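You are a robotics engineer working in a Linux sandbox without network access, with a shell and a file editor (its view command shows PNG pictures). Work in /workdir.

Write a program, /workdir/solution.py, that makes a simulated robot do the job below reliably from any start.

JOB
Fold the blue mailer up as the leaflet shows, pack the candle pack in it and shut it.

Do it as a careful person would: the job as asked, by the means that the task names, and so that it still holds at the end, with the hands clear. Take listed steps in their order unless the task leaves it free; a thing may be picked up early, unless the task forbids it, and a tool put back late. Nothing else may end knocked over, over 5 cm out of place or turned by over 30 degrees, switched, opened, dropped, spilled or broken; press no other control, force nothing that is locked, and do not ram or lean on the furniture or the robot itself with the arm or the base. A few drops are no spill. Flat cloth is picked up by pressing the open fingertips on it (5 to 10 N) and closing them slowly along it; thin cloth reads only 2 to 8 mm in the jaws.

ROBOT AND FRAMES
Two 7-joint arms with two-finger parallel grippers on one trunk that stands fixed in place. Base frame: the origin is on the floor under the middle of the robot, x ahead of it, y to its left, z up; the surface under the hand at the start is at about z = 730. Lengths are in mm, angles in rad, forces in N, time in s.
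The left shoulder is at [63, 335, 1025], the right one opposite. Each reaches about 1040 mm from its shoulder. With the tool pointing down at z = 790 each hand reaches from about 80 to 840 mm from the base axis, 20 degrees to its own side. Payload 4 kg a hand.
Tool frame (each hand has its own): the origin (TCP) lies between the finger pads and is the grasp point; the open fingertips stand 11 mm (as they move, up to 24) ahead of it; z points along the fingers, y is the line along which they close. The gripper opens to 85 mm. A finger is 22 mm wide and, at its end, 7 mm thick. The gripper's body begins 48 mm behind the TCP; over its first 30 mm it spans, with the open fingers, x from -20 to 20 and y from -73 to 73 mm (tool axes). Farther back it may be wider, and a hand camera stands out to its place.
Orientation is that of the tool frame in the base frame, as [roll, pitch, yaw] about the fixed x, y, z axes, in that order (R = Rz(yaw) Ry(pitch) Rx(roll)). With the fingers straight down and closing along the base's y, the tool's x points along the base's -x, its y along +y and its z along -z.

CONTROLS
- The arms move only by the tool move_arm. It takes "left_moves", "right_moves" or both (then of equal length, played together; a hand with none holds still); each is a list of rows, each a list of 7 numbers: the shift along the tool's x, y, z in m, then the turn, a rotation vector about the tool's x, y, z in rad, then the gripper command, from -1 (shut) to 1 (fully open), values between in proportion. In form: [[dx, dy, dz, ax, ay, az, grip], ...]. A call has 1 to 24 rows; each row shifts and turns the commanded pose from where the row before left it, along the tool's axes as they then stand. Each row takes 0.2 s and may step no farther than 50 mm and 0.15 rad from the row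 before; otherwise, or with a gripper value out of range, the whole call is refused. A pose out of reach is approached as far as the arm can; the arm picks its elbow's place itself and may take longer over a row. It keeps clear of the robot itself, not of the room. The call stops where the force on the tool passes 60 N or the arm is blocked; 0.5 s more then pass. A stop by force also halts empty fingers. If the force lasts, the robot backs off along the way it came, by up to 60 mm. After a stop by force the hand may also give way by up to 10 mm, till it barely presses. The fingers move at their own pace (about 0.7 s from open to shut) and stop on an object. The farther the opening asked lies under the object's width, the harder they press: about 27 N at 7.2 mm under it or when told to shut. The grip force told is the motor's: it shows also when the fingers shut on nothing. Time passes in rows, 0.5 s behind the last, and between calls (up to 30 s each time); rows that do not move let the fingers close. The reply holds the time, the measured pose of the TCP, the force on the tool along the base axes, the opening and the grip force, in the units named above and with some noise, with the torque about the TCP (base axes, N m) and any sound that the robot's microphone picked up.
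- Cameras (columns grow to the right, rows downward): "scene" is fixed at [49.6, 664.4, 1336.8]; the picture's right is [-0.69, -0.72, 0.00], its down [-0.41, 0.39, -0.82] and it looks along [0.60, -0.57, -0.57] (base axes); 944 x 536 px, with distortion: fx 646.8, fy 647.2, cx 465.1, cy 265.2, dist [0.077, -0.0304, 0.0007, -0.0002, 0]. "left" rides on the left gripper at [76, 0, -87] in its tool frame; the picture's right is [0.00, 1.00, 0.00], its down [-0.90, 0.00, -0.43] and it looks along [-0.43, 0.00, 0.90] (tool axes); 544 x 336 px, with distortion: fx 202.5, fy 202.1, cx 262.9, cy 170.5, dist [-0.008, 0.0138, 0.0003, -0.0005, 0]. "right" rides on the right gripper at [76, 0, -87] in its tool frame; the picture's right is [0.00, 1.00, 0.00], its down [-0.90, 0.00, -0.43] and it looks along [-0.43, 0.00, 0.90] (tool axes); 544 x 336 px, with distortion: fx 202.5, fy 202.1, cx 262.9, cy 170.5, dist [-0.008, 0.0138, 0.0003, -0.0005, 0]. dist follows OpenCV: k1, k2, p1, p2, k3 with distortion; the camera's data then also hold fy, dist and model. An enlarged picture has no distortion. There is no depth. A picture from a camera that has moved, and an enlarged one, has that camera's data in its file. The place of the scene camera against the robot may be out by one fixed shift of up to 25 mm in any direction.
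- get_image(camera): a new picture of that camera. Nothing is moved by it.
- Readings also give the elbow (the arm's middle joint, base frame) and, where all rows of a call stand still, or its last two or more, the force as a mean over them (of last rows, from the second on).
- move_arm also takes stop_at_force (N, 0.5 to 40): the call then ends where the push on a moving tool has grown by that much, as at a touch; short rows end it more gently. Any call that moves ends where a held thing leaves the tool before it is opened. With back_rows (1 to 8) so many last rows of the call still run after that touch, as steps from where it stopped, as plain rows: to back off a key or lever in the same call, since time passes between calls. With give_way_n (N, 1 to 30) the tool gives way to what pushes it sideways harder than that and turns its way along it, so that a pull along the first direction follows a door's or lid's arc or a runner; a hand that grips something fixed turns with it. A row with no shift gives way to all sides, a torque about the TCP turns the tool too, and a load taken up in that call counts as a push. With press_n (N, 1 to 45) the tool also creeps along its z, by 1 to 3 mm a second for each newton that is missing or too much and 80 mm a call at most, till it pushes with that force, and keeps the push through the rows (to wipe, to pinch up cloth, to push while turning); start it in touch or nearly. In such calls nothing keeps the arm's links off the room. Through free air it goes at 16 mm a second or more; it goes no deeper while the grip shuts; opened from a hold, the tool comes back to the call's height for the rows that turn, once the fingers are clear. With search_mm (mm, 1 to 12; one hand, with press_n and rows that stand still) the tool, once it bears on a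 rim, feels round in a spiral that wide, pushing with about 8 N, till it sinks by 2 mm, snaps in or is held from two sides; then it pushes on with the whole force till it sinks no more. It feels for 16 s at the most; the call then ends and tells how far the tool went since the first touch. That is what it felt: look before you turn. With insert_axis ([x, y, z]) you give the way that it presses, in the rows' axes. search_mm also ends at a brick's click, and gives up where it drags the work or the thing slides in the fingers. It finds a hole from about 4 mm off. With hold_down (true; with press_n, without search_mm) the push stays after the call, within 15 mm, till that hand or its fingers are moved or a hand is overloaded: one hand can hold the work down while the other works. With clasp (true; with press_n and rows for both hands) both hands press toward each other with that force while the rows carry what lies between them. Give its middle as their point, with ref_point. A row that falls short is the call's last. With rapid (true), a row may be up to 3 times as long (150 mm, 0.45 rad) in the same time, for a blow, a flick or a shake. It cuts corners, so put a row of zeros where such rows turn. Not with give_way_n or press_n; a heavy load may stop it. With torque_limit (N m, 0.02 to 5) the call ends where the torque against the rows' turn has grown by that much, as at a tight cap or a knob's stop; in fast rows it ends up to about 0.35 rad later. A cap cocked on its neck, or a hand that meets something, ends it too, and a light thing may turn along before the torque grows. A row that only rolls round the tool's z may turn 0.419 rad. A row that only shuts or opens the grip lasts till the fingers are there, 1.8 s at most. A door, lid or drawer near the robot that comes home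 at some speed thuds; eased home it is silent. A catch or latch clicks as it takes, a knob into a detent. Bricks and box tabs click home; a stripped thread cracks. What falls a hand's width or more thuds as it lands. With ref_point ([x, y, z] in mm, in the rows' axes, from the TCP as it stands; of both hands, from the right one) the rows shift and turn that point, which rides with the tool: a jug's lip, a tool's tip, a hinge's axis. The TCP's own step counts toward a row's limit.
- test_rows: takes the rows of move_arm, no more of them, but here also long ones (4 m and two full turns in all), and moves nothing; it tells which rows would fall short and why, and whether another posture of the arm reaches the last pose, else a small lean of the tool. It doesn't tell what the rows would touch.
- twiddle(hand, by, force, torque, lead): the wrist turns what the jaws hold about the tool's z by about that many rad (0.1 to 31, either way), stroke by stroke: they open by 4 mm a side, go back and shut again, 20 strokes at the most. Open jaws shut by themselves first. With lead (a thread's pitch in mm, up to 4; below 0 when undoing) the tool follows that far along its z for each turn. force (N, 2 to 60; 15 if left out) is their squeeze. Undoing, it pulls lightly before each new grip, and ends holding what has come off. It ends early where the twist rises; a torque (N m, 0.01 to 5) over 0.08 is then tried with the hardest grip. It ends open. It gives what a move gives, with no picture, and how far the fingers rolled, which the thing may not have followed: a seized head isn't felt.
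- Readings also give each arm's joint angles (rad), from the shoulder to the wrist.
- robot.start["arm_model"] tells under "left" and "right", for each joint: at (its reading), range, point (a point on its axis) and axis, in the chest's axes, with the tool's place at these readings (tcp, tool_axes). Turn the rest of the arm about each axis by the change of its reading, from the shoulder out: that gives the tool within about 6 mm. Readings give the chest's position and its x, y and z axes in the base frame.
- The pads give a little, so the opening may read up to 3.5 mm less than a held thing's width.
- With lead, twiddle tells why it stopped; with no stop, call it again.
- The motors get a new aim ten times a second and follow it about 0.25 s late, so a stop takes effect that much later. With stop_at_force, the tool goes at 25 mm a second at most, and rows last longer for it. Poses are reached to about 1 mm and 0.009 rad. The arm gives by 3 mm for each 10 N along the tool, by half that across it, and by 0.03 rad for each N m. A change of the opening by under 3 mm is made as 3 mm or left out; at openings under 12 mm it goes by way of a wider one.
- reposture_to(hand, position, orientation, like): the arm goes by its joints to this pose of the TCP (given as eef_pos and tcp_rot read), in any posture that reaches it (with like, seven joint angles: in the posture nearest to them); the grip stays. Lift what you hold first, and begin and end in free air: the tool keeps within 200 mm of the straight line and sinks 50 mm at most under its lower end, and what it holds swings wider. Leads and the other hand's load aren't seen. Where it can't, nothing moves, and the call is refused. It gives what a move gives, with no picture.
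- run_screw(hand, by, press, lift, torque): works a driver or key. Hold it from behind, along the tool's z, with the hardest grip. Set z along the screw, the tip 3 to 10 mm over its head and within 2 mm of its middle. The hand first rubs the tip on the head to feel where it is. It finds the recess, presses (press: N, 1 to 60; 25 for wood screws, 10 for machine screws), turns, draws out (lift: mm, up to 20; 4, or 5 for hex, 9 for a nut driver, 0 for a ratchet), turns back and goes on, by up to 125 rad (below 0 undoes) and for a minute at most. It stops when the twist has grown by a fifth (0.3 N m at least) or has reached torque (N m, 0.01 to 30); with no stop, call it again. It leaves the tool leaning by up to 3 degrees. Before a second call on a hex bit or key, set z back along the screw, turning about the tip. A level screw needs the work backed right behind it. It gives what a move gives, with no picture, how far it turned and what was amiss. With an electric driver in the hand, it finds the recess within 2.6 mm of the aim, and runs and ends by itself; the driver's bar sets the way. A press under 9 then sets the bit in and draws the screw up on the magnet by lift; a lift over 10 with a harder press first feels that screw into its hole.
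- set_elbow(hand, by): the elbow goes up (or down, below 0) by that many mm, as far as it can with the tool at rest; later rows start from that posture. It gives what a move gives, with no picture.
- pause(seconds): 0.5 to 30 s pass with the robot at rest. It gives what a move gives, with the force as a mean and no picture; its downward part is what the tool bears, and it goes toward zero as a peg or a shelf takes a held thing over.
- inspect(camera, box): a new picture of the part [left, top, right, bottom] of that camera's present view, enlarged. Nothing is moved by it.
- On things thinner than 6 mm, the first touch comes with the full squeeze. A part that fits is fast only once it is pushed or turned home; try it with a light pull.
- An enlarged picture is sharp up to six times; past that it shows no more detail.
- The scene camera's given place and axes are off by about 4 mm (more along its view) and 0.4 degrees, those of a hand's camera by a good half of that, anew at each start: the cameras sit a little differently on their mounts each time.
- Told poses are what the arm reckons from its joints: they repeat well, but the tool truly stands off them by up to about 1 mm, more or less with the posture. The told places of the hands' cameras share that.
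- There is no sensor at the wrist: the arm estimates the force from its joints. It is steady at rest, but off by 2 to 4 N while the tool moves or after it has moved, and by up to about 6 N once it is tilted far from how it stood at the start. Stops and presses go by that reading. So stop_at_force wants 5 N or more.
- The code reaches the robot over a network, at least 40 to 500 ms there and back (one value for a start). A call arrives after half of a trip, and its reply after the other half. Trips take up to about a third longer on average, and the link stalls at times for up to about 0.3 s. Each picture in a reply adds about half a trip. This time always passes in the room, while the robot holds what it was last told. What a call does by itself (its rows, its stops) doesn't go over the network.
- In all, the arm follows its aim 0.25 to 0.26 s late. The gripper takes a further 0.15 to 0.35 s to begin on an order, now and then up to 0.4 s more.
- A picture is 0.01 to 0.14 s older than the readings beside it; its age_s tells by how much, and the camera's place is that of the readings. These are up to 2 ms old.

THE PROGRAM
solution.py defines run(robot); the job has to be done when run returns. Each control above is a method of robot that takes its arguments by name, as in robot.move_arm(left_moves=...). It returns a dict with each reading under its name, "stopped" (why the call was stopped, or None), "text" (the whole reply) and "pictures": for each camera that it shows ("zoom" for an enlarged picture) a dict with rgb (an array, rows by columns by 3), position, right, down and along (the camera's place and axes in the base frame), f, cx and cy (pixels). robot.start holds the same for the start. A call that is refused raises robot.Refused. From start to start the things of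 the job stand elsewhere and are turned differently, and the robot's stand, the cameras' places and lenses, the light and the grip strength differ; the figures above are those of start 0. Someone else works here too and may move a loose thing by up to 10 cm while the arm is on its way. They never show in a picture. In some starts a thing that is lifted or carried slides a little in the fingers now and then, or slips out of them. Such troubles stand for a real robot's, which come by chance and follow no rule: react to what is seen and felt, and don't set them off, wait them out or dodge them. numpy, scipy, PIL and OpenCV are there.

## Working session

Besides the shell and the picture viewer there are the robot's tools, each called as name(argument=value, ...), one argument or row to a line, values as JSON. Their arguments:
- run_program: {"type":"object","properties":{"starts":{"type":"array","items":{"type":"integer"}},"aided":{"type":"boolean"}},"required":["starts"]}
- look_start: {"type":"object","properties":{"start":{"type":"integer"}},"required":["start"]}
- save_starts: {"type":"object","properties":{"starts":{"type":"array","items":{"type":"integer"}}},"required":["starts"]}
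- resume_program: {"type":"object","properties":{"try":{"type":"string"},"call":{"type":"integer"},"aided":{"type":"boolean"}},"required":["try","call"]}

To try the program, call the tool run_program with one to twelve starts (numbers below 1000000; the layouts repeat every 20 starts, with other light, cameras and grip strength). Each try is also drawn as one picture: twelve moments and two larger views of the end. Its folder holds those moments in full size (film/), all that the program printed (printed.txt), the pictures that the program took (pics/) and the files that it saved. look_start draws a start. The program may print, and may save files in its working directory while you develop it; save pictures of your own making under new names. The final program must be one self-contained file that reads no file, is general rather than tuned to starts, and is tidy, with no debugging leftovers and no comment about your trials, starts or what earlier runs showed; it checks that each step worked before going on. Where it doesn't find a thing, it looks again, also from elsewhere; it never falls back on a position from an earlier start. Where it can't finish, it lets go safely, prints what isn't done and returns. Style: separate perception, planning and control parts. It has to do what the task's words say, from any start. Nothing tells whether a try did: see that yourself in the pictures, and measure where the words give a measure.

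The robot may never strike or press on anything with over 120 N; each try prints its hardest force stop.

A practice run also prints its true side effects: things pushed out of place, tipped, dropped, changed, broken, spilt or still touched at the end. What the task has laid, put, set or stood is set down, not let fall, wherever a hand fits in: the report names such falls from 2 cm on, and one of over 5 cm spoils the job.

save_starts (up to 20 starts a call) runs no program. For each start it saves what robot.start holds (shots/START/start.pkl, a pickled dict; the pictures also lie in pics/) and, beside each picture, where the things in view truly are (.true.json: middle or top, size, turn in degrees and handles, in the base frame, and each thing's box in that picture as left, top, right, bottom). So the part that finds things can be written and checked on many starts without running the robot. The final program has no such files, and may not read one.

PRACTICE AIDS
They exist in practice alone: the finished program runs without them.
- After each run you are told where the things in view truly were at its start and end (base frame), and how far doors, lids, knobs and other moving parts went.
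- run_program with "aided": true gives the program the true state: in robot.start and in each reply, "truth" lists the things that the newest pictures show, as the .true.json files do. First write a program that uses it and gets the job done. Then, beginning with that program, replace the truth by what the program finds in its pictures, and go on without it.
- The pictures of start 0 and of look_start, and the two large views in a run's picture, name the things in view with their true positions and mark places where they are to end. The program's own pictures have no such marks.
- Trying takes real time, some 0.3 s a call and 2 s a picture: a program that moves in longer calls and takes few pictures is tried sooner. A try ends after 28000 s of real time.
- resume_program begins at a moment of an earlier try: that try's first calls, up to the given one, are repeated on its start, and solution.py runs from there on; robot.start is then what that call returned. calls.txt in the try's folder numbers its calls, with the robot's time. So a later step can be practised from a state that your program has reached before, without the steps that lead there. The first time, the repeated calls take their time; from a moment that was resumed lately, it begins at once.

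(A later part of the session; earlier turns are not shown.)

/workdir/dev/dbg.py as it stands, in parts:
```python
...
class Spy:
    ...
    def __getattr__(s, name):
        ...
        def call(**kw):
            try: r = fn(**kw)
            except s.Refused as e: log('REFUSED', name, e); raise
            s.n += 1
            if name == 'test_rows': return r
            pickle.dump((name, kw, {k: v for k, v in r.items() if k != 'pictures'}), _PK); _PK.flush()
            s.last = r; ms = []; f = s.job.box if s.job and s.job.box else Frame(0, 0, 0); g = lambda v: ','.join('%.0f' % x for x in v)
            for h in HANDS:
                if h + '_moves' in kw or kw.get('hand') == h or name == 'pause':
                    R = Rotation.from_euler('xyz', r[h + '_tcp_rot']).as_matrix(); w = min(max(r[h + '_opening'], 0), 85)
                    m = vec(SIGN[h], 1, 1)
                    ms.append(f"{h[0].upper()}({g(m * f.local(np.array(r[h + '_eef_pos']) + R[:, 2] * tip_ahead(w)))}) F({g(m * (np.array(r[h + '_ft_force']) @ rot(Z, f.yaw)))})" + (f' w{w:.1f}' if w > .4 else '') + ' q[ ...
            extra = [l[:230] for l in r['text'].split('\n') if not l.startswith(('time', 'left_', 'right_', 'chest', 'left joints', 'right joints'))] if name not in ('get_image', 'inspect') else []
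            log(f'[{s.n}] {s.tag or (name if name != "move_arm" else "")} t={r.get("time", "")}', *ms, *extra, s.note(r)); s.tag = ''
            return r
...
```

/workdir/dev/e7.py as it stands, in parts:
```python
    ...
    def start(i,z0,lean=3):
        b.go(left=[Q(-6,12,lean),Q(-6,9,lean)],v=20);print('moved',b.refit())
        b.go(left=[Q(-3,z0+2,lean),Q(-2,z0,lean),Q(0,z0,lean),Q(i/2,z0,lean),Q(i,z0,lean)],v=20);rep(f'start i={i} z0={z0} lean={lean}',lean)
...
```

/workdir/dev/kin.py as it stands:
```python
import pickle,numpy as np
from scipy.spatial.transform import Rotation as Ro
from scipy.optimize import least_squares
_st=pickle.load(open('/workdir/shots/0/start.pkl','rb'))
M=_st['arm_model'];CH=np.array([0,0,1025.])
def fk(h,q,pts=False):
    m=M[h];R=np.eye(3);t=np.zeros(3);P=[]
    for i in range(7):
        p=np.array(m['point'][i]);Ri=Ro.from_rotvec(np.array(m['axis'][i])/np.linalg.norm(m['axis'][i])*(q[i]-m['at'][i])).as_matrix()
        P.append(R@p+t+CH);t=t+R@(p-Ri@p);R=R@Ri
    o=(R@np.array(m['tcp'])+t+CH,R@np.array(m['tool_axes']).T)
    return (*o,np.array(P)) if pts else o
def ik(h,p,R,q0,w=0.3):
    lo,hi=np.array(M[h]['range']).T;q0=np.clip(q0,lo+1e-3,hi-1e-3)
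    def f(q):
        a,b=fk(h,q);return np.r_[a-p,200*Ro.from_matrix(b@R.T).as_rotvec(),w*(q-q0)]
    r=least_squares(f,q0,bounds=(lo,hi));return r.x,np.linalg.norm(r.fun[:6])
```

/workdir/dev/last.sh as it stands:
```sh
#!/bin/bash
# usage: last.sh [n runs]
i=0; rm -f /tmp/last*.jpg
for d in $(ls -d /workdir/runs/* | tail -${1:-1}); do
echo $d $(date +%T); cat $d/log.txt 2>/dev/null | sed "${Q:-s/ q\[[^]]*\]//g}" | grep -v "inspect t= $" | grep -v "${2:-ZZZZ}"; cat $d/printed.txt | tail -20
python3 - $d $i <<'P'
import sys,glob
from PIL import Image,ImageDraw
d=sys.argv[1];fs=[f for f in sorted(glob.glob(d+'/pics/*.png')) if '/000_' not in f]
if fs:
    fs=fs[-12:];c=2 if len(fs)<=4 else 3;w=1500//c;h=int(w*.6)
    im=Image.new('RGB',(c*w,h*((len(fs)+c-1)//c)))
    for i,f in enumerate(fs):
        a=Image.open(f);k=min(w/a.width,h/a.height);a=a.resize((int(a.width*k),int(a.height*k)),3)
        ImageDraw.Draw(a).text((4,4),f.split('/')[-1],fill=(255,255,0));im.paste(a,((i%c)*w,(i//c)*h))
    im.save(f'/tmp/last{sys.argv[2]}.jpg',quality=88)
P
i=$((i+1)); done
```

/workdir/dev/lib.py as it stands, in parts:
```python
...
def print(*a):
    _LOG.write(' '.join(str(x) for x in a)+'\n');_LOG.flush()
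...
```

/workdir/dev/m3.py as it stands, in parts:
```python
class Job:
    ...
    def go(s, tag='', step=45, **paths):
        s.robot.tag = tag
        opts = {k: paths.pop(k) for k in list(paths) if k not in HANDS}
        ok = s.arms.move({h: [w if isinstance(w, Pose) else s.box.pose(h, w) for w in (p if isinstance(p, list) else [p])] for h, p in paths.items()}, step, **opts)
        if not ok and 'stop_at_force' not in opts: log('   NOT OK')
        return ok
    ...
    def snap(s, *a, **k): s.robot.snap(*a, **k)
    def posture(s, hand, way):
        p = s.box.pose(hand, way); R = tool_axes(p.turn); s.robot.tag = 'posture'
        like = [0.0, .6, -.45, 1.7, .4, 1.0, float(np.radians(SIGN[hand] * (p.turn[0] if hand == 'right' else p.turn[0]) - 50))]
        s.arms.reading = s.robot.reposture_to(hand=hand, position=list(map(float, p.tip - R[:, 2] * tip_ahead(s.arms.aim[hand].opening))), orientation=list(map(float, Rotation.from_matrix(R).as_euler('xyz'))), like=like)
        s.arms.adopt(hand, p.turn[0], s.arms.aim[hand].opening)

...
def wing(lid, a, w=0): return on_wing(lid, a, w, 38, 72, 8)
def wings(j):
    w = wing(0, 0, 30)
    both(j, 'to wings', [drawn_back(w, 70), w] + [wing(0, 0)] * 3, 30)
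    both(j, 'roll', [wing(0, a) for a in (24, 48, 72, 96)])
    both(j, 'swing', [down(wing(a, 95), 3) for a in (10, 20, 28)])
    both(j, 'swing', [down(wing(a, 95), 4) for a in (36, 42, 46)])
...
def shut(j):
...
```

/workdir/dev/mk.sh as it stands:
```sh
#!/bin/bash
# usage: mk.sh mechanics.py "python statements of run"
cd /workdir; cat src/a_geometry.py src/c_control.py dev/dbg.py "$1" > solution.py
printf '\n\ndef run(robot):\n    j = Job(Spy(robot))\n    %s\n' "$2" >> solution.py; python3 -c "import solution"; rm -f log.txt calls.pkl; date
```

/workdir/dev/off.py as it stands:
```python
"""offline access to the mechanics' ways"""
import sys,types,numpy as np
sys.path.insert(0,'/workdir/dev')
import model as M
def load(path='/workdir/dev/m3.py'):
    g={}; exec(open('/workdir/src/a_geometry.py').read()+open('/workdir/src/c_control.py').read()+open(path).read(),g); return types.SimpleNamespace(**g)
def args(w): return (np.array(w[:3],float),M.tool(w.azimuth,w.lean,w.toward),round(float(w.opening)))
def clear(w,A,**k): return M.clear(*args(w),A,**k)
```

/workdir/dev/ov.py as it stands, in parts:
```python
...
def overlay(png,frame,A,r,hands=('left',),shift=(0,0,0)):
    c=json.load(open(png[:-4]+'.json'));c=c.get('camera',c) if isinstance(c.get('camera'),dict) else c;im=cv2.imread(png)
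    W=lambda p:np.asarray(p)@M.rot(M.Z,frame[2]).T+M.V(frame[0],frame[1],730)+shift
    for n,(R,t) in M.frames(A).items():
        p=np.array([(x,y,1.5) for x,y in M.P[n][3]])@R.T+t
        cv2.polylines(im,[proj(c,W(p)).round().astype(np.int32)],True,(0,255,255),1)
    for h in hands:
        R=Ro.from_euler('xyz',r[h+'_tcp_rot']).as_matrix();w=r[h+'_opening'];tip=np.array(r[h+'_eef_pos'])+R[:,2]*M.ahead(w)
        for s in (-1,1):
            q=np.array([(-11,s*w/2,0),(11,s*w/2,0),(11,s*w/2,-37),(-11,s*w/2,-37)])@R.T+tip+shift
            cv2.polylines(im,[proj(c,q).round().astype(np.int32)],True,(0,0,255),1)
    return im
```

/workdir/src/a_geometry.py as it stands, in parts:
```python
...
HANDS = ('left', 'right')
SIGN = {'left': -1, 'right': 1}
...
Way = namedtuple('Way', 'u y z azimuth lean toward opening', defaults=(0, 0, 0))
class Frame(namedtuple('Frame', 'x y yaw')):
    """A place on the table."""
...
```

```bash
cd /workdir && for r in 017 021 026 030 036; do echo == $r; grep -o "^\[[0-9]*\] [a-z0-9 ]* t=\|[LR]([^)]*)\|q\[[^]]*\]" runs/${r}_start4/log.txt | tr '\n' ' ' | sed 's/ t= /:/g; s/\[\([0-9]*\)\] /\n\1 /g' | grep q | awk 'NR%1==0' > /tmp/q$r.txt; wc -l /tmp/q$r.txt; done; cat /tmp/q030.txt | cut -c1-130 | head -80
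```

```text
== 017
44 /tmp/q017.txt
== 021
2 /tmp/q021.txt
== 026
20 /tmp/q026.txt
== 030
106 /tmp/q030.txt
== 036
78 /tmp/q036.txt
1 posture:L(150,60,170) q[-21,31,-45,103,25,57,-27] 
2 posture:R(150,0,170) q[4,45,-32,74,3,64,86] 
3 over:L(112,80,52) q[-9,42,-29,105,28,38,-59] R(30,26,41) q[5,54,-37,105,2,2,90] 
4 hold:R(29,27,8) q[5,59,-36,105,4,-3,91] 
5 edge:L(102,80,2) q[-4,48,-24,104,31,32,-62] 
6 lift:L(108,80,3) q[-6,48,-25,105,32,32,-62] 
7 lift2:L(54,79,39) q[-1,46,-27,98,28,40,-63] 
8 erect:L(52,79,22) q[-7,72,-35,56,11,88,-42] 
9 pinch:L(93,80,22) q[-11,71,-36,59,13,88,-40] 
10 unhold:R(199,-40,150) q[-10,45,-39,82,2,61,93] 
11 half:L(105,60,30) q[-33,47,-40,125,33,3,-24] 
12 carry:L(58,101,30) q[-36,63,-58,101,37,35,-3] 
13 over:L(112,43,23) q[-62,99,-81,112,74,36,92] 
14 over:L(110,41,25) q[-61,95,-79,119,92,32,90] 
15 pause:L(110,40,23) q[-61,95,-79,119,93,32,89] R(187,35,150) q[-10,46,-39,82,2,61,93] 
16 back:L(112,52,26) q[-57,93,-78,103,54,39,58] 
17 open:L(113,52,25) q[-58,94,-79,103,55,39,58] 
18 away:L(200,-40,150) q[-60,62,-89,108,45,64,50] 
20 roll:R(187,48,150) q[-22,61,-72,82,34,68,132] 
21 over:L(48,-80,71) q[-11,50,-64,116,61,54,6] R(15,19,16) q[-2,62,-47,103,61,10,101] 
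22 hold:R(16,17,4) q[0,61,-42,104,62,4,99] 
23 bear:R(16,17,4) q[1,61,-40,105,62,1,98] 
24 bear:R(16,17,5) q[1,61,-39,105,62,-1,98] 
25 bear:R(16,17,5) q[1,60,-38,106,62,-2,98] 
26 edge:L(47,-68,1) q[-7,58,-56,115,71,49,2] 
27 lift:L(48,-74,3) q[-7,56,-55,117,72,47,-1] 
28 lift2:L(47,-21,42) q[-21,59,-64,111,64,46,18] 
29 narrow:L(51,-50,47) q[-36,65,-72,116,60,42,29] 
30 fold:L(52,-6,30) q[-33,69,-71,107,58,45,35] 
31 pause:L(52,-4,26) q[-33,69,-70,107,59,44,34] R(16,16,5) q[2,60,-38,106,62,-2,98] 
32 relax:L(52,-52,47) q[-36,64,-72,116,60,41,28] 
33 place:L(59,-57,38) q[-39,67,-72,118,61,39,30] 
34 pinch:L(59,-57,38) q[-39,67,-72,118,61,39,30] 
35 unhold:R(199,-41,150) q[-34,50,-78,113,42,43,117] 
36 roll:R(200,-40,150) q[-27,36,-57,113,12,35,56] 
38 back ear to:R(115,92,19) q[-11,77,-50,62,6,64,73] 
39 fold:R(62,33,26) q[60,45,21,111,-31,-1,70] 
40 relax:R(158,-6,88) q[2,36,-27,136,6,-25,62] 
41 front ear to:R(115,-91,23) q[36,36,-6,124,-7,2,54] 
42 fold:R(65,-26,24) q[19,49,-20,93,-4,37,59] 
43 relax:R(142,-28,100) q[9,33,-23,109,-4,29,62] 
45 take:R(57,-56,39) q[9,46,-31,112,-11,12,68] 
46 give:L(200,-40,149) q[-59,64,-89,106,45,66,53] 
47 back ear to:L(116,92,20) q[-27,90,-79,53,39,89,72] 
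48 fold:L(62,32,26) q[-22,65,-68,128,118,56,-26] 
49 relax:L(158,-5,87) q[-54,47,-53,131,102,-1,8] 
50 front ear to:L(115,-91,23) q[-12,36,-24,135,121,0,-34] 
51 fold:L(66,-27,23) q[17,43,11,104,145,-45,-68] 
52 relax:L(142,-28,100) q[7,29,11,113,145,-44,-58] 
54 press:R(57,-55,39) q[9,46,-31,112,-10,11,68] 
55 to:L(214,-0,131) q[22,24,25,112,164,-38,-74] 
56 roll:L(214,-1,131) q[8,23,6,111,177,-37,3] 
57 tip:L(208,-0,56) q[-32,42,-19,111,147,-36,46] R(61,-56,45) q[1,49,-38,115,-10,7,72] 
59 under:L(186,-1,25) q[-31,46,-21,113,146,-29,47] 
60 lower:R(57,-56,39) q[8,46,-32,112,-10,11,68] 
61 raise:L(170,-1,57) q[-28,41,-21,113,145,-32,44] 
62 raise:L(76,-1,105) q[37,29,20,109,168,-36,-8] 
63 crease:L(39,-1,87) q[48,34,30,108,158,-36,-3] 
64 crease:L(37,-1,47) q[46,38,26,109,154,-30,-1] 
66 relax:L(129,-1,92) q[-5,34,4,115,127,-43,53] 
67 out:L(179,-0,155) q[13,22,18,110,155,-45,22] 
68 behind lid:L(43,169,185) q[32,52,36,51,153,-84,-2] 
69 erect:L(44,34,188) q[47,34,39,86,158,-68,-1] 
70 ease:L(43,108,187) q[39,44,38,68,155,-76,-0] 
71 up:L(179,0,240) q[38,24,43,93,163,-70,12] 
72 behind:L(159,1,58) q[-7,46,18,112,113,-62,76] 
74 push:L(129,-0,63) q[-4,45,17,114,111,-59,75] 
75 push:L(116,1,67) q[-1,42,17,116,110,-56,72] 
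76 push:L(97,2,64) q[20,35,23,117,119,-39,51] 
78 sweep:L(86,2,57) q[37,36,32,115,130,-34,32] 
79 sweep:L(97,3,48) q[52,42,44,112,140,-34,18] 
81 close:L(98,7,40) q[49,41,41,113,137,-32,21] 
82 close:L(101,7,36) q[48,42,40,113,136,-31,23] 
84 close:L(104,7,33) q[47,41,39,114,136,-30,24] 
86 down:L(108,7,27) q[46,42,38,114,135,-30,25] 
88 open:L(89,7,38) q[50,42,41,112,137,-33,19] 
89 leave:L(195,-40,148) q[12,30,37,108,135,-68,52] 
90 roll:L(196,-40,147) q[31,46,73,109,121,-89,-23] 
92 ease:R(55,-53,46) q[9,45,-31,111,-10,12,67] 
93 take:L(54,-54,42) q[44,56,64,120,100,-79,-21] 
```

```bash
cd /workdir && cat > dev/ctl.py <<'P'
"""model of the arm's own inverse kinematics"""
import numpy as np, pickle, sys
sys.path.insert(0,'/workdir/dev')
import kin
from scipy.spatial.transform import Rotation as Ro
def rod(a,t):
    K=np.array([[0,-a[2],a[1]],[a[2],0,-a[0]],[-a[1],a[0],0]]);return np.eye(3)+np.sin(t)*K+(1-np.cos(t))*K@K
MM={h:dict(p=np.array(m['point'])/1000,a=np.array(m['axis'])/np.linalg.norm(m['axis'],axis=1)[:,None],at=np.array(m['at']),tcp=np.array(m['tcp'])/1000,R=np.array(m['tool_axes']).T,rng=np.array(m['range'])) for h,m in kin.M.items() if h in('left','right')}
def fkj(h,q):
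    m=MM[h];R=np.eye(3);t=np.zeros(3);P=[];A=[]
    for i in range(7):
        p=m['p'][i];Ri=rod(m['a'][i],q[i]-m['at'][i]);P.append(R@p+t);A.append(R@m['a'][i]);t=t+R@(p-Ri@p);R=R@Ri
    x=R@m['tcp']+t;P=np.array(P);A=np.array(A)
    return x,R@m['R'],np.vstack([np.cross(A,x-P).T,A.T]),P
def logrot(R):
    v=np.array([R[2,1]-R[1,2],R[0,2]-R[2,0],R[1,0]-R[0,1]])/2;s=np.linalg.norm(v);return v*(np.arctan2(s,(np.trace(R)-1)/2)/s if s>1e-9 else 1)
def step(h,q,x,R,W,rest=None,k=0,it=3):
    for i in range(it):
        a,B,J,_=fkj(h,q);e=np.r_[x-a,logrot(R@B.T)]
        Jp=(W[:,None]*J.T)@np.linalg.inv((J*W)@J.T+1e-6*np.eye(6));q=q+Jp@e
        if i==0 and k: q=q+(np.eye(7)-Jp@J)@(k*(rest-q))
    return q
def play(h,q,rows,W=np.ones(7),rest=None,k=0,sub=2):
    x,R,_,_=fkj(h,q)
    for r in rows:
        r=np.array(r);x1=x+R@r[:3]
        for s in range(1,sub+1): q=step(h,q,x+(x1-x)*s/sub,R@Ro.from_rotvec(r[3:6]*s/sub).as_matrix(),W,rest,k,2)
        x=x1;R=R@Ro.from_rotvec(r[3:6]).as_matrix()
    return q
def calls(run):
    f=open(f'/workdir/runs/{run}/calls.pkl','rb');out=[]
    while 1:
        try: out.append(pickle.load(f))
        except EOFError: return out
P
cat > /tmp/t.py <<'P'
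import sys; sys.path.insert(0,'/workdir/dev')
from ctl import *
np.set_printoptions(precision=0,suppress=True,linewidth=170)
D=[]
for run in ('030_start4','036_start4','040_start4'):
    c=calls(run);prev=None
    for n,(name,kw,r) in enumerate(c):
        if name=='move_arm' and prev and not r['stopped'] and 'out of reach' not in r['text']:
            for h in('left','right'):
                if h+'_moves' in kw: D.append((run[:3],n+1,h,np.array(prev[h+'_joint angles']),kw[h+'_moves'],np.array(r[h+'_joint angles'])))
        if 'left_joint angles' in r: prev=r
pickle.dump(D,open('/tmp/D.pkl','wb'))
for d in D[:75]:
    if np.abs(d[5]-d[3]).max()<.3: continue
    q=play(d[2],d[3],d[4]);print(d[:3],len(d[4]),np.degrees(d[3]),np.degrees(d[5]),np.degrees(q-d[5]))
P
python3 /tmp/t.py
```

```text
('030', 3, 'left') 5 [-21.  31. -45. 103.  25.  57. -27.] [ -9.  42. -29. 105.  28.  38. -59.] [-0. -0.  0.  0. -1. -0.  1.]
('030', 3, 'right') 5 [  4.  45. -32.  74.   3.  64.  86.] [  5.  54. -37. 105.   2.   2.  90.] [-0.  0. -0.  0. -0. -0.  0.]
('030', 8, 'left') 5 [ -1.  46. -27.  98.  28.  40. -63.] [ -7.  72. -35.  56.  11.  88. -42.] [-0.  1. -1. -1.  1.  1. -0.]
('030', 10, 'right') 6 [  5.  59. -36. 105.   4.  -3.  91.] [-10.  45. -39.  82.   2.  61.  93.] [-1. -1. -1. -1.  1.  1. -0.]
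('030', 11, 'left') 12 [-11.  71. -36.  59.  13.  88. -40.] [-33.  47. -40. 125.  33.   3. -24.] [ 0. -0.  0.  0.  1. -0. -1.]
('030', 12, 'left') 4 [-33.  47. -40. 125.  33.   3. -24.] [-36.  63. -58. 101.  37.  35.  -3.] [-0.  0. -0.  0.  1. -0. -1.]
('030', 13, 'left') 22 [-36.  63. -58. 101.  37.  35.  -3.] [-62.  99. -81. 112.  74.  36.  92.] [-0.  0. -0. -0. -0.  0. -0.]
('030', 14, 'left') 5 [-62.  99. -81. 112.  74.  36.  92.] [-61.  95. -79. 119.  92.  32.  90.] [ 0. -1.  1.  0.  1. -1. -0.]
('030', 16, 'left') 13 [-61.  95. -79. 119.  93.  32.  89.] [-57.  93. -78. 103.  54.  39.  58.] [-0.  1. -1. -0.  1.  0. -1.]
('030', 18, 'left') 6 [-58.  94. -79. 103.  55.  39.  58.] [-60.  62. -89. 108.  45.  64.  50.] [ 0.  0.  0. -0.  0.  0. -0.]
('030', 20, 'right') 3 [-10.  46. -39.  82.   2.  61.  93.] [-22.  61. -72.  82.  34.  68. 132.] [  4.  -8.  16.   0. -16.  -5.  12.]
('030', 21, 'left') 8 [-60.  62. -89. 108.  45.  64.  50.] [-11.  50. -64. 116.  61.  54.   6.] [ 0. -0.  0.  0.  0.  0. -0.]
('030', 21, 'right') 8 [-22.  61. -72.  82.  34.  68. 132.] [ -2.  62. -47. 103.  61.  10. 101.] [ 1. -1.  1.  0. -6. -2.  6.]
('030', 28, 'left') 12 [ -7.  56. -55. 117.  72.  47.  -1.] [-21.  59. -64. 111.  64.  46.  18.] [-0.  0. -0. -0.  0. -0.  0.]
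('030', 35, 'right') 8 [  2.  60. -38. 106.  62.  -2.  98.] [-34.  50. -78. 113.  42.  43. 117.] [-3.  1. -5. -0.  1.  1. -1.]
('030', 36, 'right') 4 [-34.  50. -78. 113.  42.  43. 117.] [-27.  36. -57. 113.  12.  35.  56.] [ 0. -0.  0.  0.  0. -0. -0.]
('030', 38, 'right') 7 [-27.  36. -57. 113.  12.  35.  56.] [-11.  77. -50.  62.   6.  64.  73.] [-1.  1. -3.  0.  4.  0. -2.]
('030', 39, 'right') 15 [-11.  77. -50.  62.   6.  64.  73.] [ 60.  45.  21. 111. -31.  -1.  70.] [ -1.   0.  -1.  -0. -17.  -0.  17.]
('030', 40, 'right') 9 [ 60.  45.  21. 111. -31.  -1.  70.] [  2.  36. -27. 136.   6. -25.  62.] [-0.  0. -1. -0. -1. -0.  1.]
('030', 41, 'right') 5 [  2.  36. -27. 136.   6. -25.  62.] [ 36.  36.  -6. 124.  -7.   2.  54.] [ 0.  0.  0.  0. -2. -0.  2.]
('030', 42, 'right') 12 [ 36.  36.  -6. 124.  -7.   2.  54.] [ 19.  49. -20.  93.  -4.  37.  59.] [ 0. -0.  0.  0. -1. -0.  1.]
('030', 45, 'right') 8 [  9.  33. -23. 109.  -4.  29.  62.] [  9.  46. -31. 112. -11.  12.  68.] [ 0. -0. -0.  0.  1.  0. -2.]
('030', 46, 'left') 10 [-39.  67. -72. 118.  61.  39.  31.] [-59.  64. -89. 106.  45.  66.  53.] [ 0. -0.  0. -0. -0.  0.  0.]
('030', 47, 'left') 7 [-59.  64. -89. 106.  45.  66.  53.] [-27.  90. -79.  53.  39.  89.  72.] [-0.  0.  0. -0. -1. -0.  0.]
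('030', 48, 'left') 15 [-27.  90. -79.  53.  39.  89.  72.] [-22.  65. -68. 128. 118.  56. -26.] [ 0.  0. -1. -0. -0.  1.  1.]
('030', 49, 'left') 9 [-22.  65. -68. 128. 118.  56. -26.] [-54.  47. -53. 131. 102.  -1.   8.] [-1.  1. -1.  0.  1.  1. -1.]
('030', 50, 'left') 5 [-54.  47. -53. 131. 102.  -1.   8.] [-12.  36. -24. 135. 121.   0. -34.] [-1.  0. -1.  0.  4.  1. -4.]
('030', 51, 'left') 12 [-12.  36. -24. 135. 121.   0. -34.] [ 17.  43.  11. 104. 145. -45. -68.] [ 0. -0.  0. -0.  0. -0.  0.]
('030', 55, 'left') 3 [  7.  29.  11. 113. 145. -44. -58.] [ 22.  24.  25. 112. 164. -38. -74.] [-1. -0. -1. -0.  1. -1. -1.]
('030', 56, 'left') 4 [ 22.  24.  25. 112. 164. -38. -74.] [  8.  23.   6. 111. 177. -37.   3.] [-4.  0. -5.  0.  4.  0. -4.]
('030', 57, 'left') 4 [  8.  23.   6. 111. 177. -37.   3.] [-32.  42. -19. 111. 147. -36.  46.] [-0.  0. -1. -0.  1.  0. -1.]
('030', 62, 'left') 10 [-28.  41. -21. 113. 145. -32.  44.] [ 37.  29.  20. 109. 168. -36.  -8.] [-6. -1. -9. -0.  8.  1. -7.]
('030', 66, 'left') 12 [ 46.  38.  26. 109. 154. -30.  -1.] [ -5.  34.   4. 115. 127. -43.  53.] [-1. -0. -1.  0.  0.  0. -0.]
('030', 67, 'left') 5 [ -5.  34.   4. 115. 127. -43.  53.] [ 13.  22.  18. 110. 155. -45.  22.] [ 1. -0.  1.  0. -0.  0.  1.]
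('030', 68, 'left') 10 [ 13.  22.  18. 110. 155. -45.  22.] [ 32.  52.  36.  51. 153. -84.  -2.] [ -6.  -2. -16.  -0.  12.   2.  -6.]
('030', 69, 'left') 6 [ 32.  52.  36.  51. 153. -84.  -2.] [ 47.  34.  39.  86. 158. -68.  -1.] [-0.  0. -0. -0.  0. -0. -0.]
('030', 70, 'left') 7 [ 47.  34.  39.  86. 158. -68.  -1.] [ 39.  44.  38.  68. 155. -76.  -0.] [ 0. -0. -0.  0.  0.  0.  0.]
('030', 71, 'left') 6 [ 39.  44.  38.  68. 155. -76.  -0.] [ 38.  24.  43.  93. 163. -70.  12.] [-0. -0. -0.  0.  0.  0. -0.]
('030', 72, 'left') 10 [ 38.  24.  43.  93. 163. -70.  12.] [ -7.  46.  18. 112. 113. -62.  76.] [ 1.  0.  1. -0. -0. -1.  0.]
('030', 76, 'left') 4 [ -1.  42.  17. 116. 110. -56.  72.] [ 20.  35.  23. 117. 119. -39.  51.] [-1.  1. -1.  1. -2.  0.  2.]
('030', 78, 'left') 3 [ 20.  35.  23. 117. 119. -39.  51.] [ 37.  36.  32. 115. 130. -34.  32.] [-1.  0. -1.  0. -1.  1.  1.]
('030', 89, 'left') 6 [ 50.  42.  41. 112. 137. -33.  19.] [ 12.  30.  37. 108. 135. -68.  52.] [ 4. -2.  5. -2.  2. -1. -3.]
```

```bash
cd /workdir
cat > dev/fake.py <<'P'
"""kinematic stand-in for the robot"""
import sys; sys.path.insert(0,'/workdir/dev')
from ctl import *
from scipy.optimize import least_squares
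CH=np.array([0,0,1025.])
def segdist(a,b,c,d):
    p=a+(b-a)*np.linspace(0,1,8)[:,None];q=c+(d-c)*np.linspace(0,1,8)[:,None];return np.linalg.norm(p[:,None]-q,axis=2).min()
class Fake:
    class Refused(Exception): pass
    def __init__(s,start=0):
        st=pickle.load(open(f'/workdir/shots/{start}/start.pkl','rb'));s.q={h:np.array(st[h+'_joint angles']) for h in('left','right')};s.w={'left':85,'right':85}
        s.t=0;s.tag='';s.job=None;s.rec=[];s.start=dict(st,**s.read());s.trace=[]
    def read(s):
        r=dict(stopped=None,text='',time=s.t)
        for h,q in s.q.items():
            x,R,_,P=fkj(h,q);r.update({h+'_eef_pos':x*1000+CH,h+'_tcp_rot':Ro.from_matrix(R).as_euler('xyz'),h+'_ft_force':[0,0,0],h+'_torque':[0,0,0],h+'_opening':max(s.w[h],3.3),h+'_joint angles':q.copy(),h+'_elbow':P[3]*1000+CH})
        return r
    def move_arm(s,left_moves=None,right_moves=None,**k):
        M={h:m for h,m in(('left',left_moves),('right',right_moves)) if m};n=len(next(iter(M.values())));T={h:[] for h in M};gap=1e9
        for i in range(n):
            for h,m in M.items():
                r=np.array(m[i]);assert np.linalg.norm(r[:3])<=.0501 and (np.linalg.norm(r[3:6])<=.1501 or np.linalg.norm(r[3:5])<1e-6),r
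                x,R,_,_=fkj(h,s.q[h]);want=x+R@r[:3];s.q[h]=play(h,s.q[h],[r]);s.w[h]=(r[6]+1)*42.5;x,_,_,P=fkj(h,s.q[h]);T[h].append(np.r_[np.degrees(s.q[h]),P[3]*1000+CH,1000*np.linalg.norm(x-want),P[5]*1000+CH])
            A=[np.vstack([P[[1,3,5]],x-.1*R[:,2]]) for x,R,_,P in(fkj(h,s.q[h]) for h in('left','right'))]
            gap=min(gap,1000*min(segdist(*A[0][i:i+2],*A[1][j:j+2]) for i in range(3) for j in range(3)))
        s.t+=.2*n+.6
        for h in M: s.rec.append((s.tag,h,np.array(T[h]),gap))
        return s.read()
    def pause(s,seconds): s.t+=seconds;return s.read()
    def reposture_to(s,hand,position,orientation,like):
        like=np.array(like);R=Ro.from_euler('xyz',orientation).as_matrix();p=(np.array(position)-CH)/1000
        def f(q):
            x,B,_,_=fkj(hand,q);return np.r_[1000*(x-p),300*logrot(B@R.T),.5*(q-like)]
        s.q[hand]=least_squares(f,like).x;s.t+=8;return s.read()
def report(f,every=False):
    for tag,h,T,gap in f.rec:
        sg=1 if h=='left' else -1;m=np.abs(T).max(0);why=[]
        if T[:,5].min()<8: why.append('q6min %.0f'%T[:,5].min())
        if m[5]>108: why.append('q6 %.0f'%m[5])
        if m[4]>140: why.append('q5 %.0f'%m[4])
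        if m[6]>160: why.append('q7 %.0f'%m[6])
        if m[3]>138: why.append('q4 %.0f'%m[3])
        if T[:,3].min()<25: why.append('q4min %.0f'%T[:,3].min())
        if m[1]>110: why.append('q2 %.0f'%m[1])
        if T[:,9].min()<900: why.append('elbow z %.0f'%T[:,9].min())
        if (sg*T[:,8]).min()<60: why.append('elbow y %.0f'%(sg*T[:,8]).min())
        if m[10]>1: why.append('miss %.0f'%m[10])
        if gap<105: why.append('gap %.0f'%gap)
        if why or every: print(f'  {tag:12s}{h[0]}',T[-1,:7].round().astype(int),*why)
P
python3 - <<'P'
s=open('/workdir/dev/m3.py').read()
s=s.replace("def posture(s, hand, way):","def posture(s, hand, way, swivel=-25):")
s=s.replace("like = [0.0, .6, -.45, 1.7, .4, 1.0, float(np.radians(SIGN[hand] * (p.turn[0] if hand == 'right' else p.turn[0]) - 50))]","like = list(map(float, np.radians([.35 * swivel + 10, 25 - .45 * swivel, swivel, 100, 5 - .6 * swivel, 50 - .3 * swivel, SIGN[hand] * p.turn[0] - 50])))")
s=s.replace("def wings(j):\n","def wings(j, swivel=-80):\n    for hand in HANDS: j.posture(hand, Way(200, 20, 240, 180, 10, 0), swivel)\n")
open('/workdir/dev/m3.py','w').write(s)
P
cat > /tmp/t.py <<'P'
import sys; sys.path.insert(0,'/workdir/dev')
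from fake import *
import off; g=off.load(); np.set_printoptions(precision=0,suppress=True,linewidth=170)
g.Job.look=lambda s:None; g.Job.snap=lambda *a,**k:None; Fake.get_image=lambda *a,**k:None
g.Job.go.__globals__['log']=print
for box in ((545,10,-90),(580,90,-90)):
  for sw in (-60,-90):
    f=Fake();j=g.Job(f);j.box=g.Frame(*box);g.wings(j,sw);g.shut(j);print(box,sw);report(f,box[0]==545 and sw==-90)
P
python3 /tmp/t.py
```

```text
(545, 10, -90) -60
  swing       l [  55   46    5  133  129   50 -186] q7 186
  swing       r [  58   46    7  130  125   48 -184] q7 184
  let go      l [  43   18   40  116  133  -45 -183] q6min -45 q7 185 q4 138
  to flap     l [  48   42   44   93  121  -65 -251] q6min -69 q7 253
  let go      r [ -14   23  -23  114  151  -35 -164] q6min -35 q5 153 q7 183
  to stop     r [   4   68  -21   60  154  -59 -178] q6min -71 q5 164 q7 179
  fold        l [  48   42   44   95  119  -63 -249] q6min -64 q7 250
  fold        l [  48   43   43   95  118  -62 -247] q6min -62 q7 248
  fold        l [  47   45   42   96  117  -61 -246] q6min -61 q7 247
  fold        l [  46   46   42   95  116  -61 -245] q6min -61 q7 246
  fold        l [  45   48   41   94  115  -61 -245] q6min -61 q7 245
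  enter       l [  45   48   41   94  114  -60 -244] q6min -60 q7 244
  enter       l [  45   49   40   95  114  -59 -243] q6min -60 q7 244
  enter       l [  45   49   40   95  113  -59 -243] q6min -59 q7 243
  to lid      r [   4   46  -17   90  158  -45 -180] q6min -70 q5 158 q7 182
  leave       l [  43   36   54  100  137  -66 -242] q6min -66 q7 246
  close       r [   4   47  -19   96  157  -38 -178] q6min -43 q5 157 q7 180
  leave       r [ -12   31  -18  101  159  -50 -169] q6min -50 q5 159 q7 180
  view        l [  67   20   63  114  147  -60 -258] q6min -64 q5 147 q7 258
(545, 10, -90) -90
  to wings    l [-15  68 -81  73  61  82  34]
  to wings    r [-13  68 -81  72  61  82  33]
  roll        l [ -3  52 -60  84  55  68 -72]
  roll        r [  0  53 -60  82  55  69 -73]
  swing       l [  10   42  -44  119   98   50 -129]
  swing       r [  13   43  -44  117   96   51 -128]
  swing       l [  25   54  -37  131  123   77 -165] q7 165
  swing       r [  28   54  -36  129  120   76 -164] q7 164
  let go      l [-40  39 -79 113  42  40 -86] q7 164
  to flap     l [  -9   48  -54   91   23   45 -134]
  let go      r [-44  48 -79 113  43  40 -51] q7 163
  to stop     r [-11  85 -73  60  35  61 -31]
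  fold        l [  -9   49  -53   92   24   42 -134]
  fold        l [  -8   50  -52   93   25   41 -135]
  fold        l [  -8   51  -51   93   25   39 -135]
  fold        l [  -7   52  -50   93   26   39 -134]
  fold        l [  -7   54  -50   91   26   39 -134]
  enter       l [  -7   54  -49   92   27   38 -134]
  enter       l [  -7   55  -49   92   27   37 -134]
  enter       l [  -7   55  -48   93   28   36 -134]
  to lid      r [-19  66 -68  89  41  50 -49]
  leave       l [ -25   39  -54   97   26   56 -125]
  close       r [-19  66 -66  95  43  44 -52]
  leave       r [-41  56 -77 100  38  56 -42]
  view        l [ -27   25  -62  111   17   53 -131]
(580, 90, -90) -60
  swing       l [  32   27    5  124   97   17 -128] miss 29
  swing       l [  33   42   -5  139  138   57 -180] q7 180 q4 139
  swing       r [  63   49   10  114  110   39 -167] q7 167 elbow y 48
  let go      l [  32   16   42  111  138  -53 -179] q6min -53 q7 179 q4 144
  to flap     l [  39   39   46   91  125  -70 -247] q6min -75 q7 249
  let go      r [  44   30   43  107  119  -54 -148] q6min -54 q7 166 elbow y 50
  to stop     r [  27   76   28   41  109  -80 -175] q6min -88 q7 177
  fold        l [  39   40   46   93  124  -68 -245] q6min -69 q7 246
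  fold        l [  39   41   45   94  123  -67 -244] q6min -67 q7 244
  fold        l [  38   42   44   95  122  -66 -242] q6min -66 q7 243
  fold        l [  38   44   44   94  121  -65 -242] q6min -65 q7 242
  fold        l [  37   45   43   93  120  -65 -241] q6min -65 q7 241
  enter       l [  37   46   43   93  119  -64 -240] q6min -65 q7 241
  enter       l [  36   46   43   94  119  -64 -240] q6min -64 q7 240
  enter       l [  36   47   42   94  118  -63 -239] q6min -64 q7 239
  to lid      r [  40   54   36   77  117  -68 -165] q6min -88 q7 179
  leave       l [  32   35   56   95  141  -71 -238] q6min -71 q5 141 q7 242
  close       r [  41   54   35   83  114  -64 -160] q6min -67 q7 164
  leave       r [  35   39   42   94  124  -68 -152] q6min -68 q7 164
  view        l [  56   18   64  110  152  -65 -252] q6min -69 q5 152 q7 252
(580, 90, -90) -90
  let go      l [-50  45 -80 108  39  46 -72] q4 143
```

```bash
cd /workdir && dev/mk.sh dev/m3.py "j.box = Frame(543.0, 9.2, -90); drag(j, j.box); flap(j); wings(j, -90); shut(j)"
```

```text
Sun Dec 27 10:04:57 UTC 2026
```

resume_program(
  try="runs/036_start4",
  call=138,
  aided=true,
)

```text
start 4: the program ran to its end; ended at 435 s after 39 calls; force stops 0; side effects: none; picture: runs/041_start4/film.png
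truly, at the start (base frame, mm): blue mailer middle [478.0, 100.0, 731.0], turned -66.0 degrees; candle pack middle [644.0, -190.0, 748.0], turned -6.0 degrees; blue mailer inside top [482.0, 102.0, 733.0], turned -66.0 degrees; cooker leg middle [510.0, -315.0, 798.0], turned -90.0 degrees; cooker leg middle [555.0, -315.0, 798.0], turned -90.0 degrees; cooker leg middle [600.0, -315.0, 798.0], turned -90.0 degrees; cooker leg middle [645.0, -315.0, 798.0], turned -90.0 degrees; blue mailer right inner wall middle [554.0, -68.0, 731.0], turned to 0.0 degrees (shut 90.0, open 0.0); blue mailer right wall top middle [541.0, -41.0, 731.0], turned to 0.0 degrees (shut 90.0, open 0.0); blue mailer right front ear middle [451.0, -41.0, 731.0], turned to -0.0 degrees (shut 90.0, open 0.0); blue mailer right outer wall middle [529.0, -13.0, 731.0], turned to -0.0 degrees (shut 90.0, open 0.0); blue mailer left back ear middle [506.0, 241.0, 731.0], turned to 0.0 degrees (shut 90.0, open 0.0); wick knob middle [427.0, -355.0, 739.0], turned 90.0 degrees; blue mailer left outer wall middle [428.0, 213.0, 731.0], turned to -0.0 degrees (shut 90.0, open 0.0); blue mailer back wall middle [555.0, 134.0, 731.0], turned to -0.0 degrees (shut 90.0, open 0.0); blue mailer left wall top middle [416.0, 241.0, 731.0], turned to 0.0 degrees (shut 90.0, open 0.0)
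truly, at the end (base frame, mm): blue mailer middle [532.0, 8.0, 731.0], turned -95.0 degrees; candle pack middle [526.0, 7.0, 751.0], turned -95.0 degrees; cooker leg middle [510.0, -315.0, 798.0], turned -90.0 degrees; cooker leg middle [555.0, -315.0, 798.0], turned -90.0 degrees; blue mailer right wall top middle [524.0, -84.0, 787.0], turned to 87.5 degrees (shut 90.0, open 0.0); cooker leg middle [600.0, -315.0, 798.0], turned -90.0 degrees; blue mailer right outer wall middle [523.0, -88.0, 759.0], turned to 89.5 degrees (shut 90.0, open 0.0); blue mailer right lid wing middle [524.0, -77.0, 764.0], turned to 88.8 degrees (shut 90.0, open 0.0); blue mailer right inner wall middle [524.0, -81.0, 760.0], turned to 91.8 degrees (shut 90.0, open 0.0); blue mailer left wall top middle [540.0, 100.0, 786.0], turned to 91.5 degrees (shut 90.0, open 0.0); blue mailer left front ear middle [508.0, 103.0, 758.0], turned to 89.5 degrees (shut 90.0, open 0.0); wick knob middle [427.0, -355.0, 739.0], turned 90.0 degrees; blue mailer lid middle [532.0, 8.0, 784.0], turned to 91.0 degrees (shut 90.0, open 0.0); blue mailer left lid wing middle [539.0, 93.0, 764.0], turned to 88.8 degrees (shut 90.0, open 0.0); blue mailer left outer wall middle [540.0, 104.0, 759.0], turned to 89.5 degrees (shut 90.0, open 0.0); blue mailer left inner wall middle [539.0, 97.0, 759.0], turned to 87.8 degrees (shut 90.0, open 0.0)
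truly, parts that move: blue mailer right inner wall turns from 90 (shut) to 0 (open) degrees: 0 at the start, 0 to 91.8 on the way, 91.8 at the end; blue mailer right wall top turns from 90 (shut) to 0 (open) degrees: 0 at the start, 0 to 87.5 on the way, 87.5 at the end; blue mailer right front ear turns from 90 (shut) to 0 (open) degrees: -0 at the start, -0 to 89.5 on the way, 89.5 at the end; blue mailer right outer wall turns from 90 (shut) to 0 (open) degrees: -0 at the start, -0 to 89.5 on the way, 89.5 at the end; blue mailer left back ear turns from 90 (shut) to 0 (open) degrees: 0 at the start, 0 to 0 on the way, 0 at the end; blue mailer left outer wall turns from 90 (shut) to 0 (open) degrees: -0 at the start, -0 to 89.5 on the way, 89.5 at the end; blue mailer back wall turns from 90 (shut) to 0 (open) degrees: -0 at the start, -0 to 91.4 on the way, 91.4 at the end; blue mailer left wall top turns from 90 (shut) to 0 (open) degrees: 0 at the start, 0 to 91.7 on the way, 91.5 at the end
```

```bash
cd /workdir && Q='s/ZZ//' dev/last.sh | tail -31
```

```text
[10] release t=353.4 L(201,-20,200) F(-0,-2,-0) w30.9 q[51,47,82,92,124,-88,-54] -> bm=(-1,0,1|-0,0) cp=(1,-5,21|-0,0)
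   frame [542.7  10.  -89.7] (array([-0.6, -0.1]), np.float64(0.2))
[11] posture t=362.8 L(200,20,240) F(1,-0,-0) w30.9 q[-27,47,-72,77,37,79,50] -> lid=2 tf=34
[12] posture t=363.9 R(199,20,240) F(1,1,1) w30.0 q[-23,47,-69,75,35,79,50] 
[13] to wings t=368.2 L(122,57,129) F(-2,-1,0) w2.7 q[-12,58,-63,74,45,72,42] R(123,58,128) F(-1,0,-1) w2.7 q[-9,57,-61,72,43,71,43] -> bm=(1,0,2|-0,0) cp=(3,-4,21|-0,0) lid=0
[14] roll t=371.4 L(81,20,129) F(3,-1,2) w3.3 q[8,42,-34,85,34,57,-59] R(82,20,129) F(4,2,-1) w2.7 q[12,43,-32,83,32,57,-58] -> bm=(0,0,2|-0,0) cp=(2,-5,21|-0,0) llw=96 rlw=95
[15] swing t=374.0 L(81,-8,102) F(-1,3,5) w2.7 q[44,32,4,120,92,22,-133] R(82,-8,102) F(3,4,2) w2.7 q[50,33,8,119,89,20,-132] -> bm=(0,3,1|-0,0) bw=91 cp=(2,-2,21|-0,0) lid=28 llw=95
[16] swing t=375.9 L(81,-21,77) F(1,-1,4) w2.7 q[40,48,-15,132,123,63,-175] R(82,-20,77) F(3,3,3) w2.7 q[45,48,-12,130,122,60,-175] -> cp=(2,-3,21|-0,0) lid=47 tf=32
[17] let go t=380.2 L(130,-69,196) F(-1,-0,-0) w30.0 q[-39,35,-74,114,33,37,-79] -> llw=87 tf=29
[18] to flap t=383.0 L(8,-23,143) F(1,-0,0) w70.5 q[-6,46,-47,91,15,44,-128] -> tf=31
[19] let go t=387.7 R(171,-59,170) F(1,1,-0) w30.9 q[14,21,14,115,132,-45,-146] -> bm=(0,2,1|-0,0) cp=(2,-4,21|-0,0) lid=44 rlw=87 tf=37
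   frame [544.8  10.2 -90. ] (array([-0.2,  2.1]), np.float64(-0.3))
[20] to stop t=392.2 R(-12,70,27) F(1,-0,1) w30.9 q[16,66,8,61,127,-69,-165] -> tf=38
[21] fold t=393.3 L(8,-28,131) F(0,-0,2) w70.8 q[-6,46,-47,92,15,42,-128] -> lid=45 tf=52
[22] fold t=394.4 L(8,-29,117) F(1,-1,4) w70.8 q[-5,47,-46,93,16,40,-128] -> lid=48 llw=88 rlw=88 tf=62
[23] fold t=395.5 L(8,-27,105) F(1,-4,3) w71.1 q[-5,49,-45,93,16,39,-127] -> lid=50 tf=75
[24] fold t=396.6 L(8,-20,95) F(2,-4,4) w71.1 q[-5,50,-44,92,16,38,-127] -> bm=(0,1,1|0,0) cp=(2,-5,21|0,0) lid=52 tf=89
[25] fold t=397.7 L(8,-12,87) F(1,-5,3) w71.1 q[-5,52,-44,91,18,38,-127] -> bm=(-1,1,1|0,0) lid=53 tf=104
[26] inspect t= -> lfe=90
[27] enter t=399.2 L(8,-13,83) F(1,-5,10) w72.9 q[-4,52,-44,92,18,37,-127] -> lid=55 tf=105
[28] enter t=400.8 L(8,-10,80) F(3,-2,12) w73.5 q[-4,52,-43,92,19,35,-127] -> lid=57 tf=110
[29] enter t=401.9 L(8,-11,76) F(-1,1,12) w73.5 q[-4,52,-43,93,19,34,-127] -> lid=63 tf=111
[31] to lid t=404.9 R(55,-7,80) F(1,2,6) q[22,45,12,90,133,-54,-161] -> bm=(-1,0,1|0,0) cp=(2,-6,21|0,0) lid=72 tf=108
[32] leave t=406.1 L(25,-23,102) F(0,-2,-1) w69.6 q[-7,48,-45,94,16,38,-126] stopped in row 3 (left hand): the held thing left the tool; the commanded pose is now the measured one -> cp=(1,-6,21|0,0) lid=74 tf=102
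   NOT OK
[33] close t=408.0 R(56,-32,56) F(1,2,9) q[22,45,11,96,129,-49,-157] -> bm=(2,-13,1|-5,0) cp=(3,-19,21|-5,0) fw=89 lid=91 llw=89 rlw=89 tf=88
[34] pause t=418.7 L(25,-24,102) F(0,-1,-1) w69.6 q[-7,48,-45,94,16,38,-126] R(55,-32,56) F(2,2,9) q[22,45,11,96,129,-49,-157] 
[35] leave t=421.4 R(201,-39,150) F(-0,0,-1) q[12,30,18,102,139,-59,-151] 
[36] pause t=432.2 L(25,-24,102) F(0,1,-2) w69.6 q[-7,48,-45,94,16,38,-126] R(201,-39,149) F(0,0,-1) q[12,30,18,102,139,-59,-151] 
[37] view t=434.1 L(150,-151,200) F(1,0,0) w69.6 q[-21,21,-52,111,10,51,-123] 
[39] get_image t= 
```

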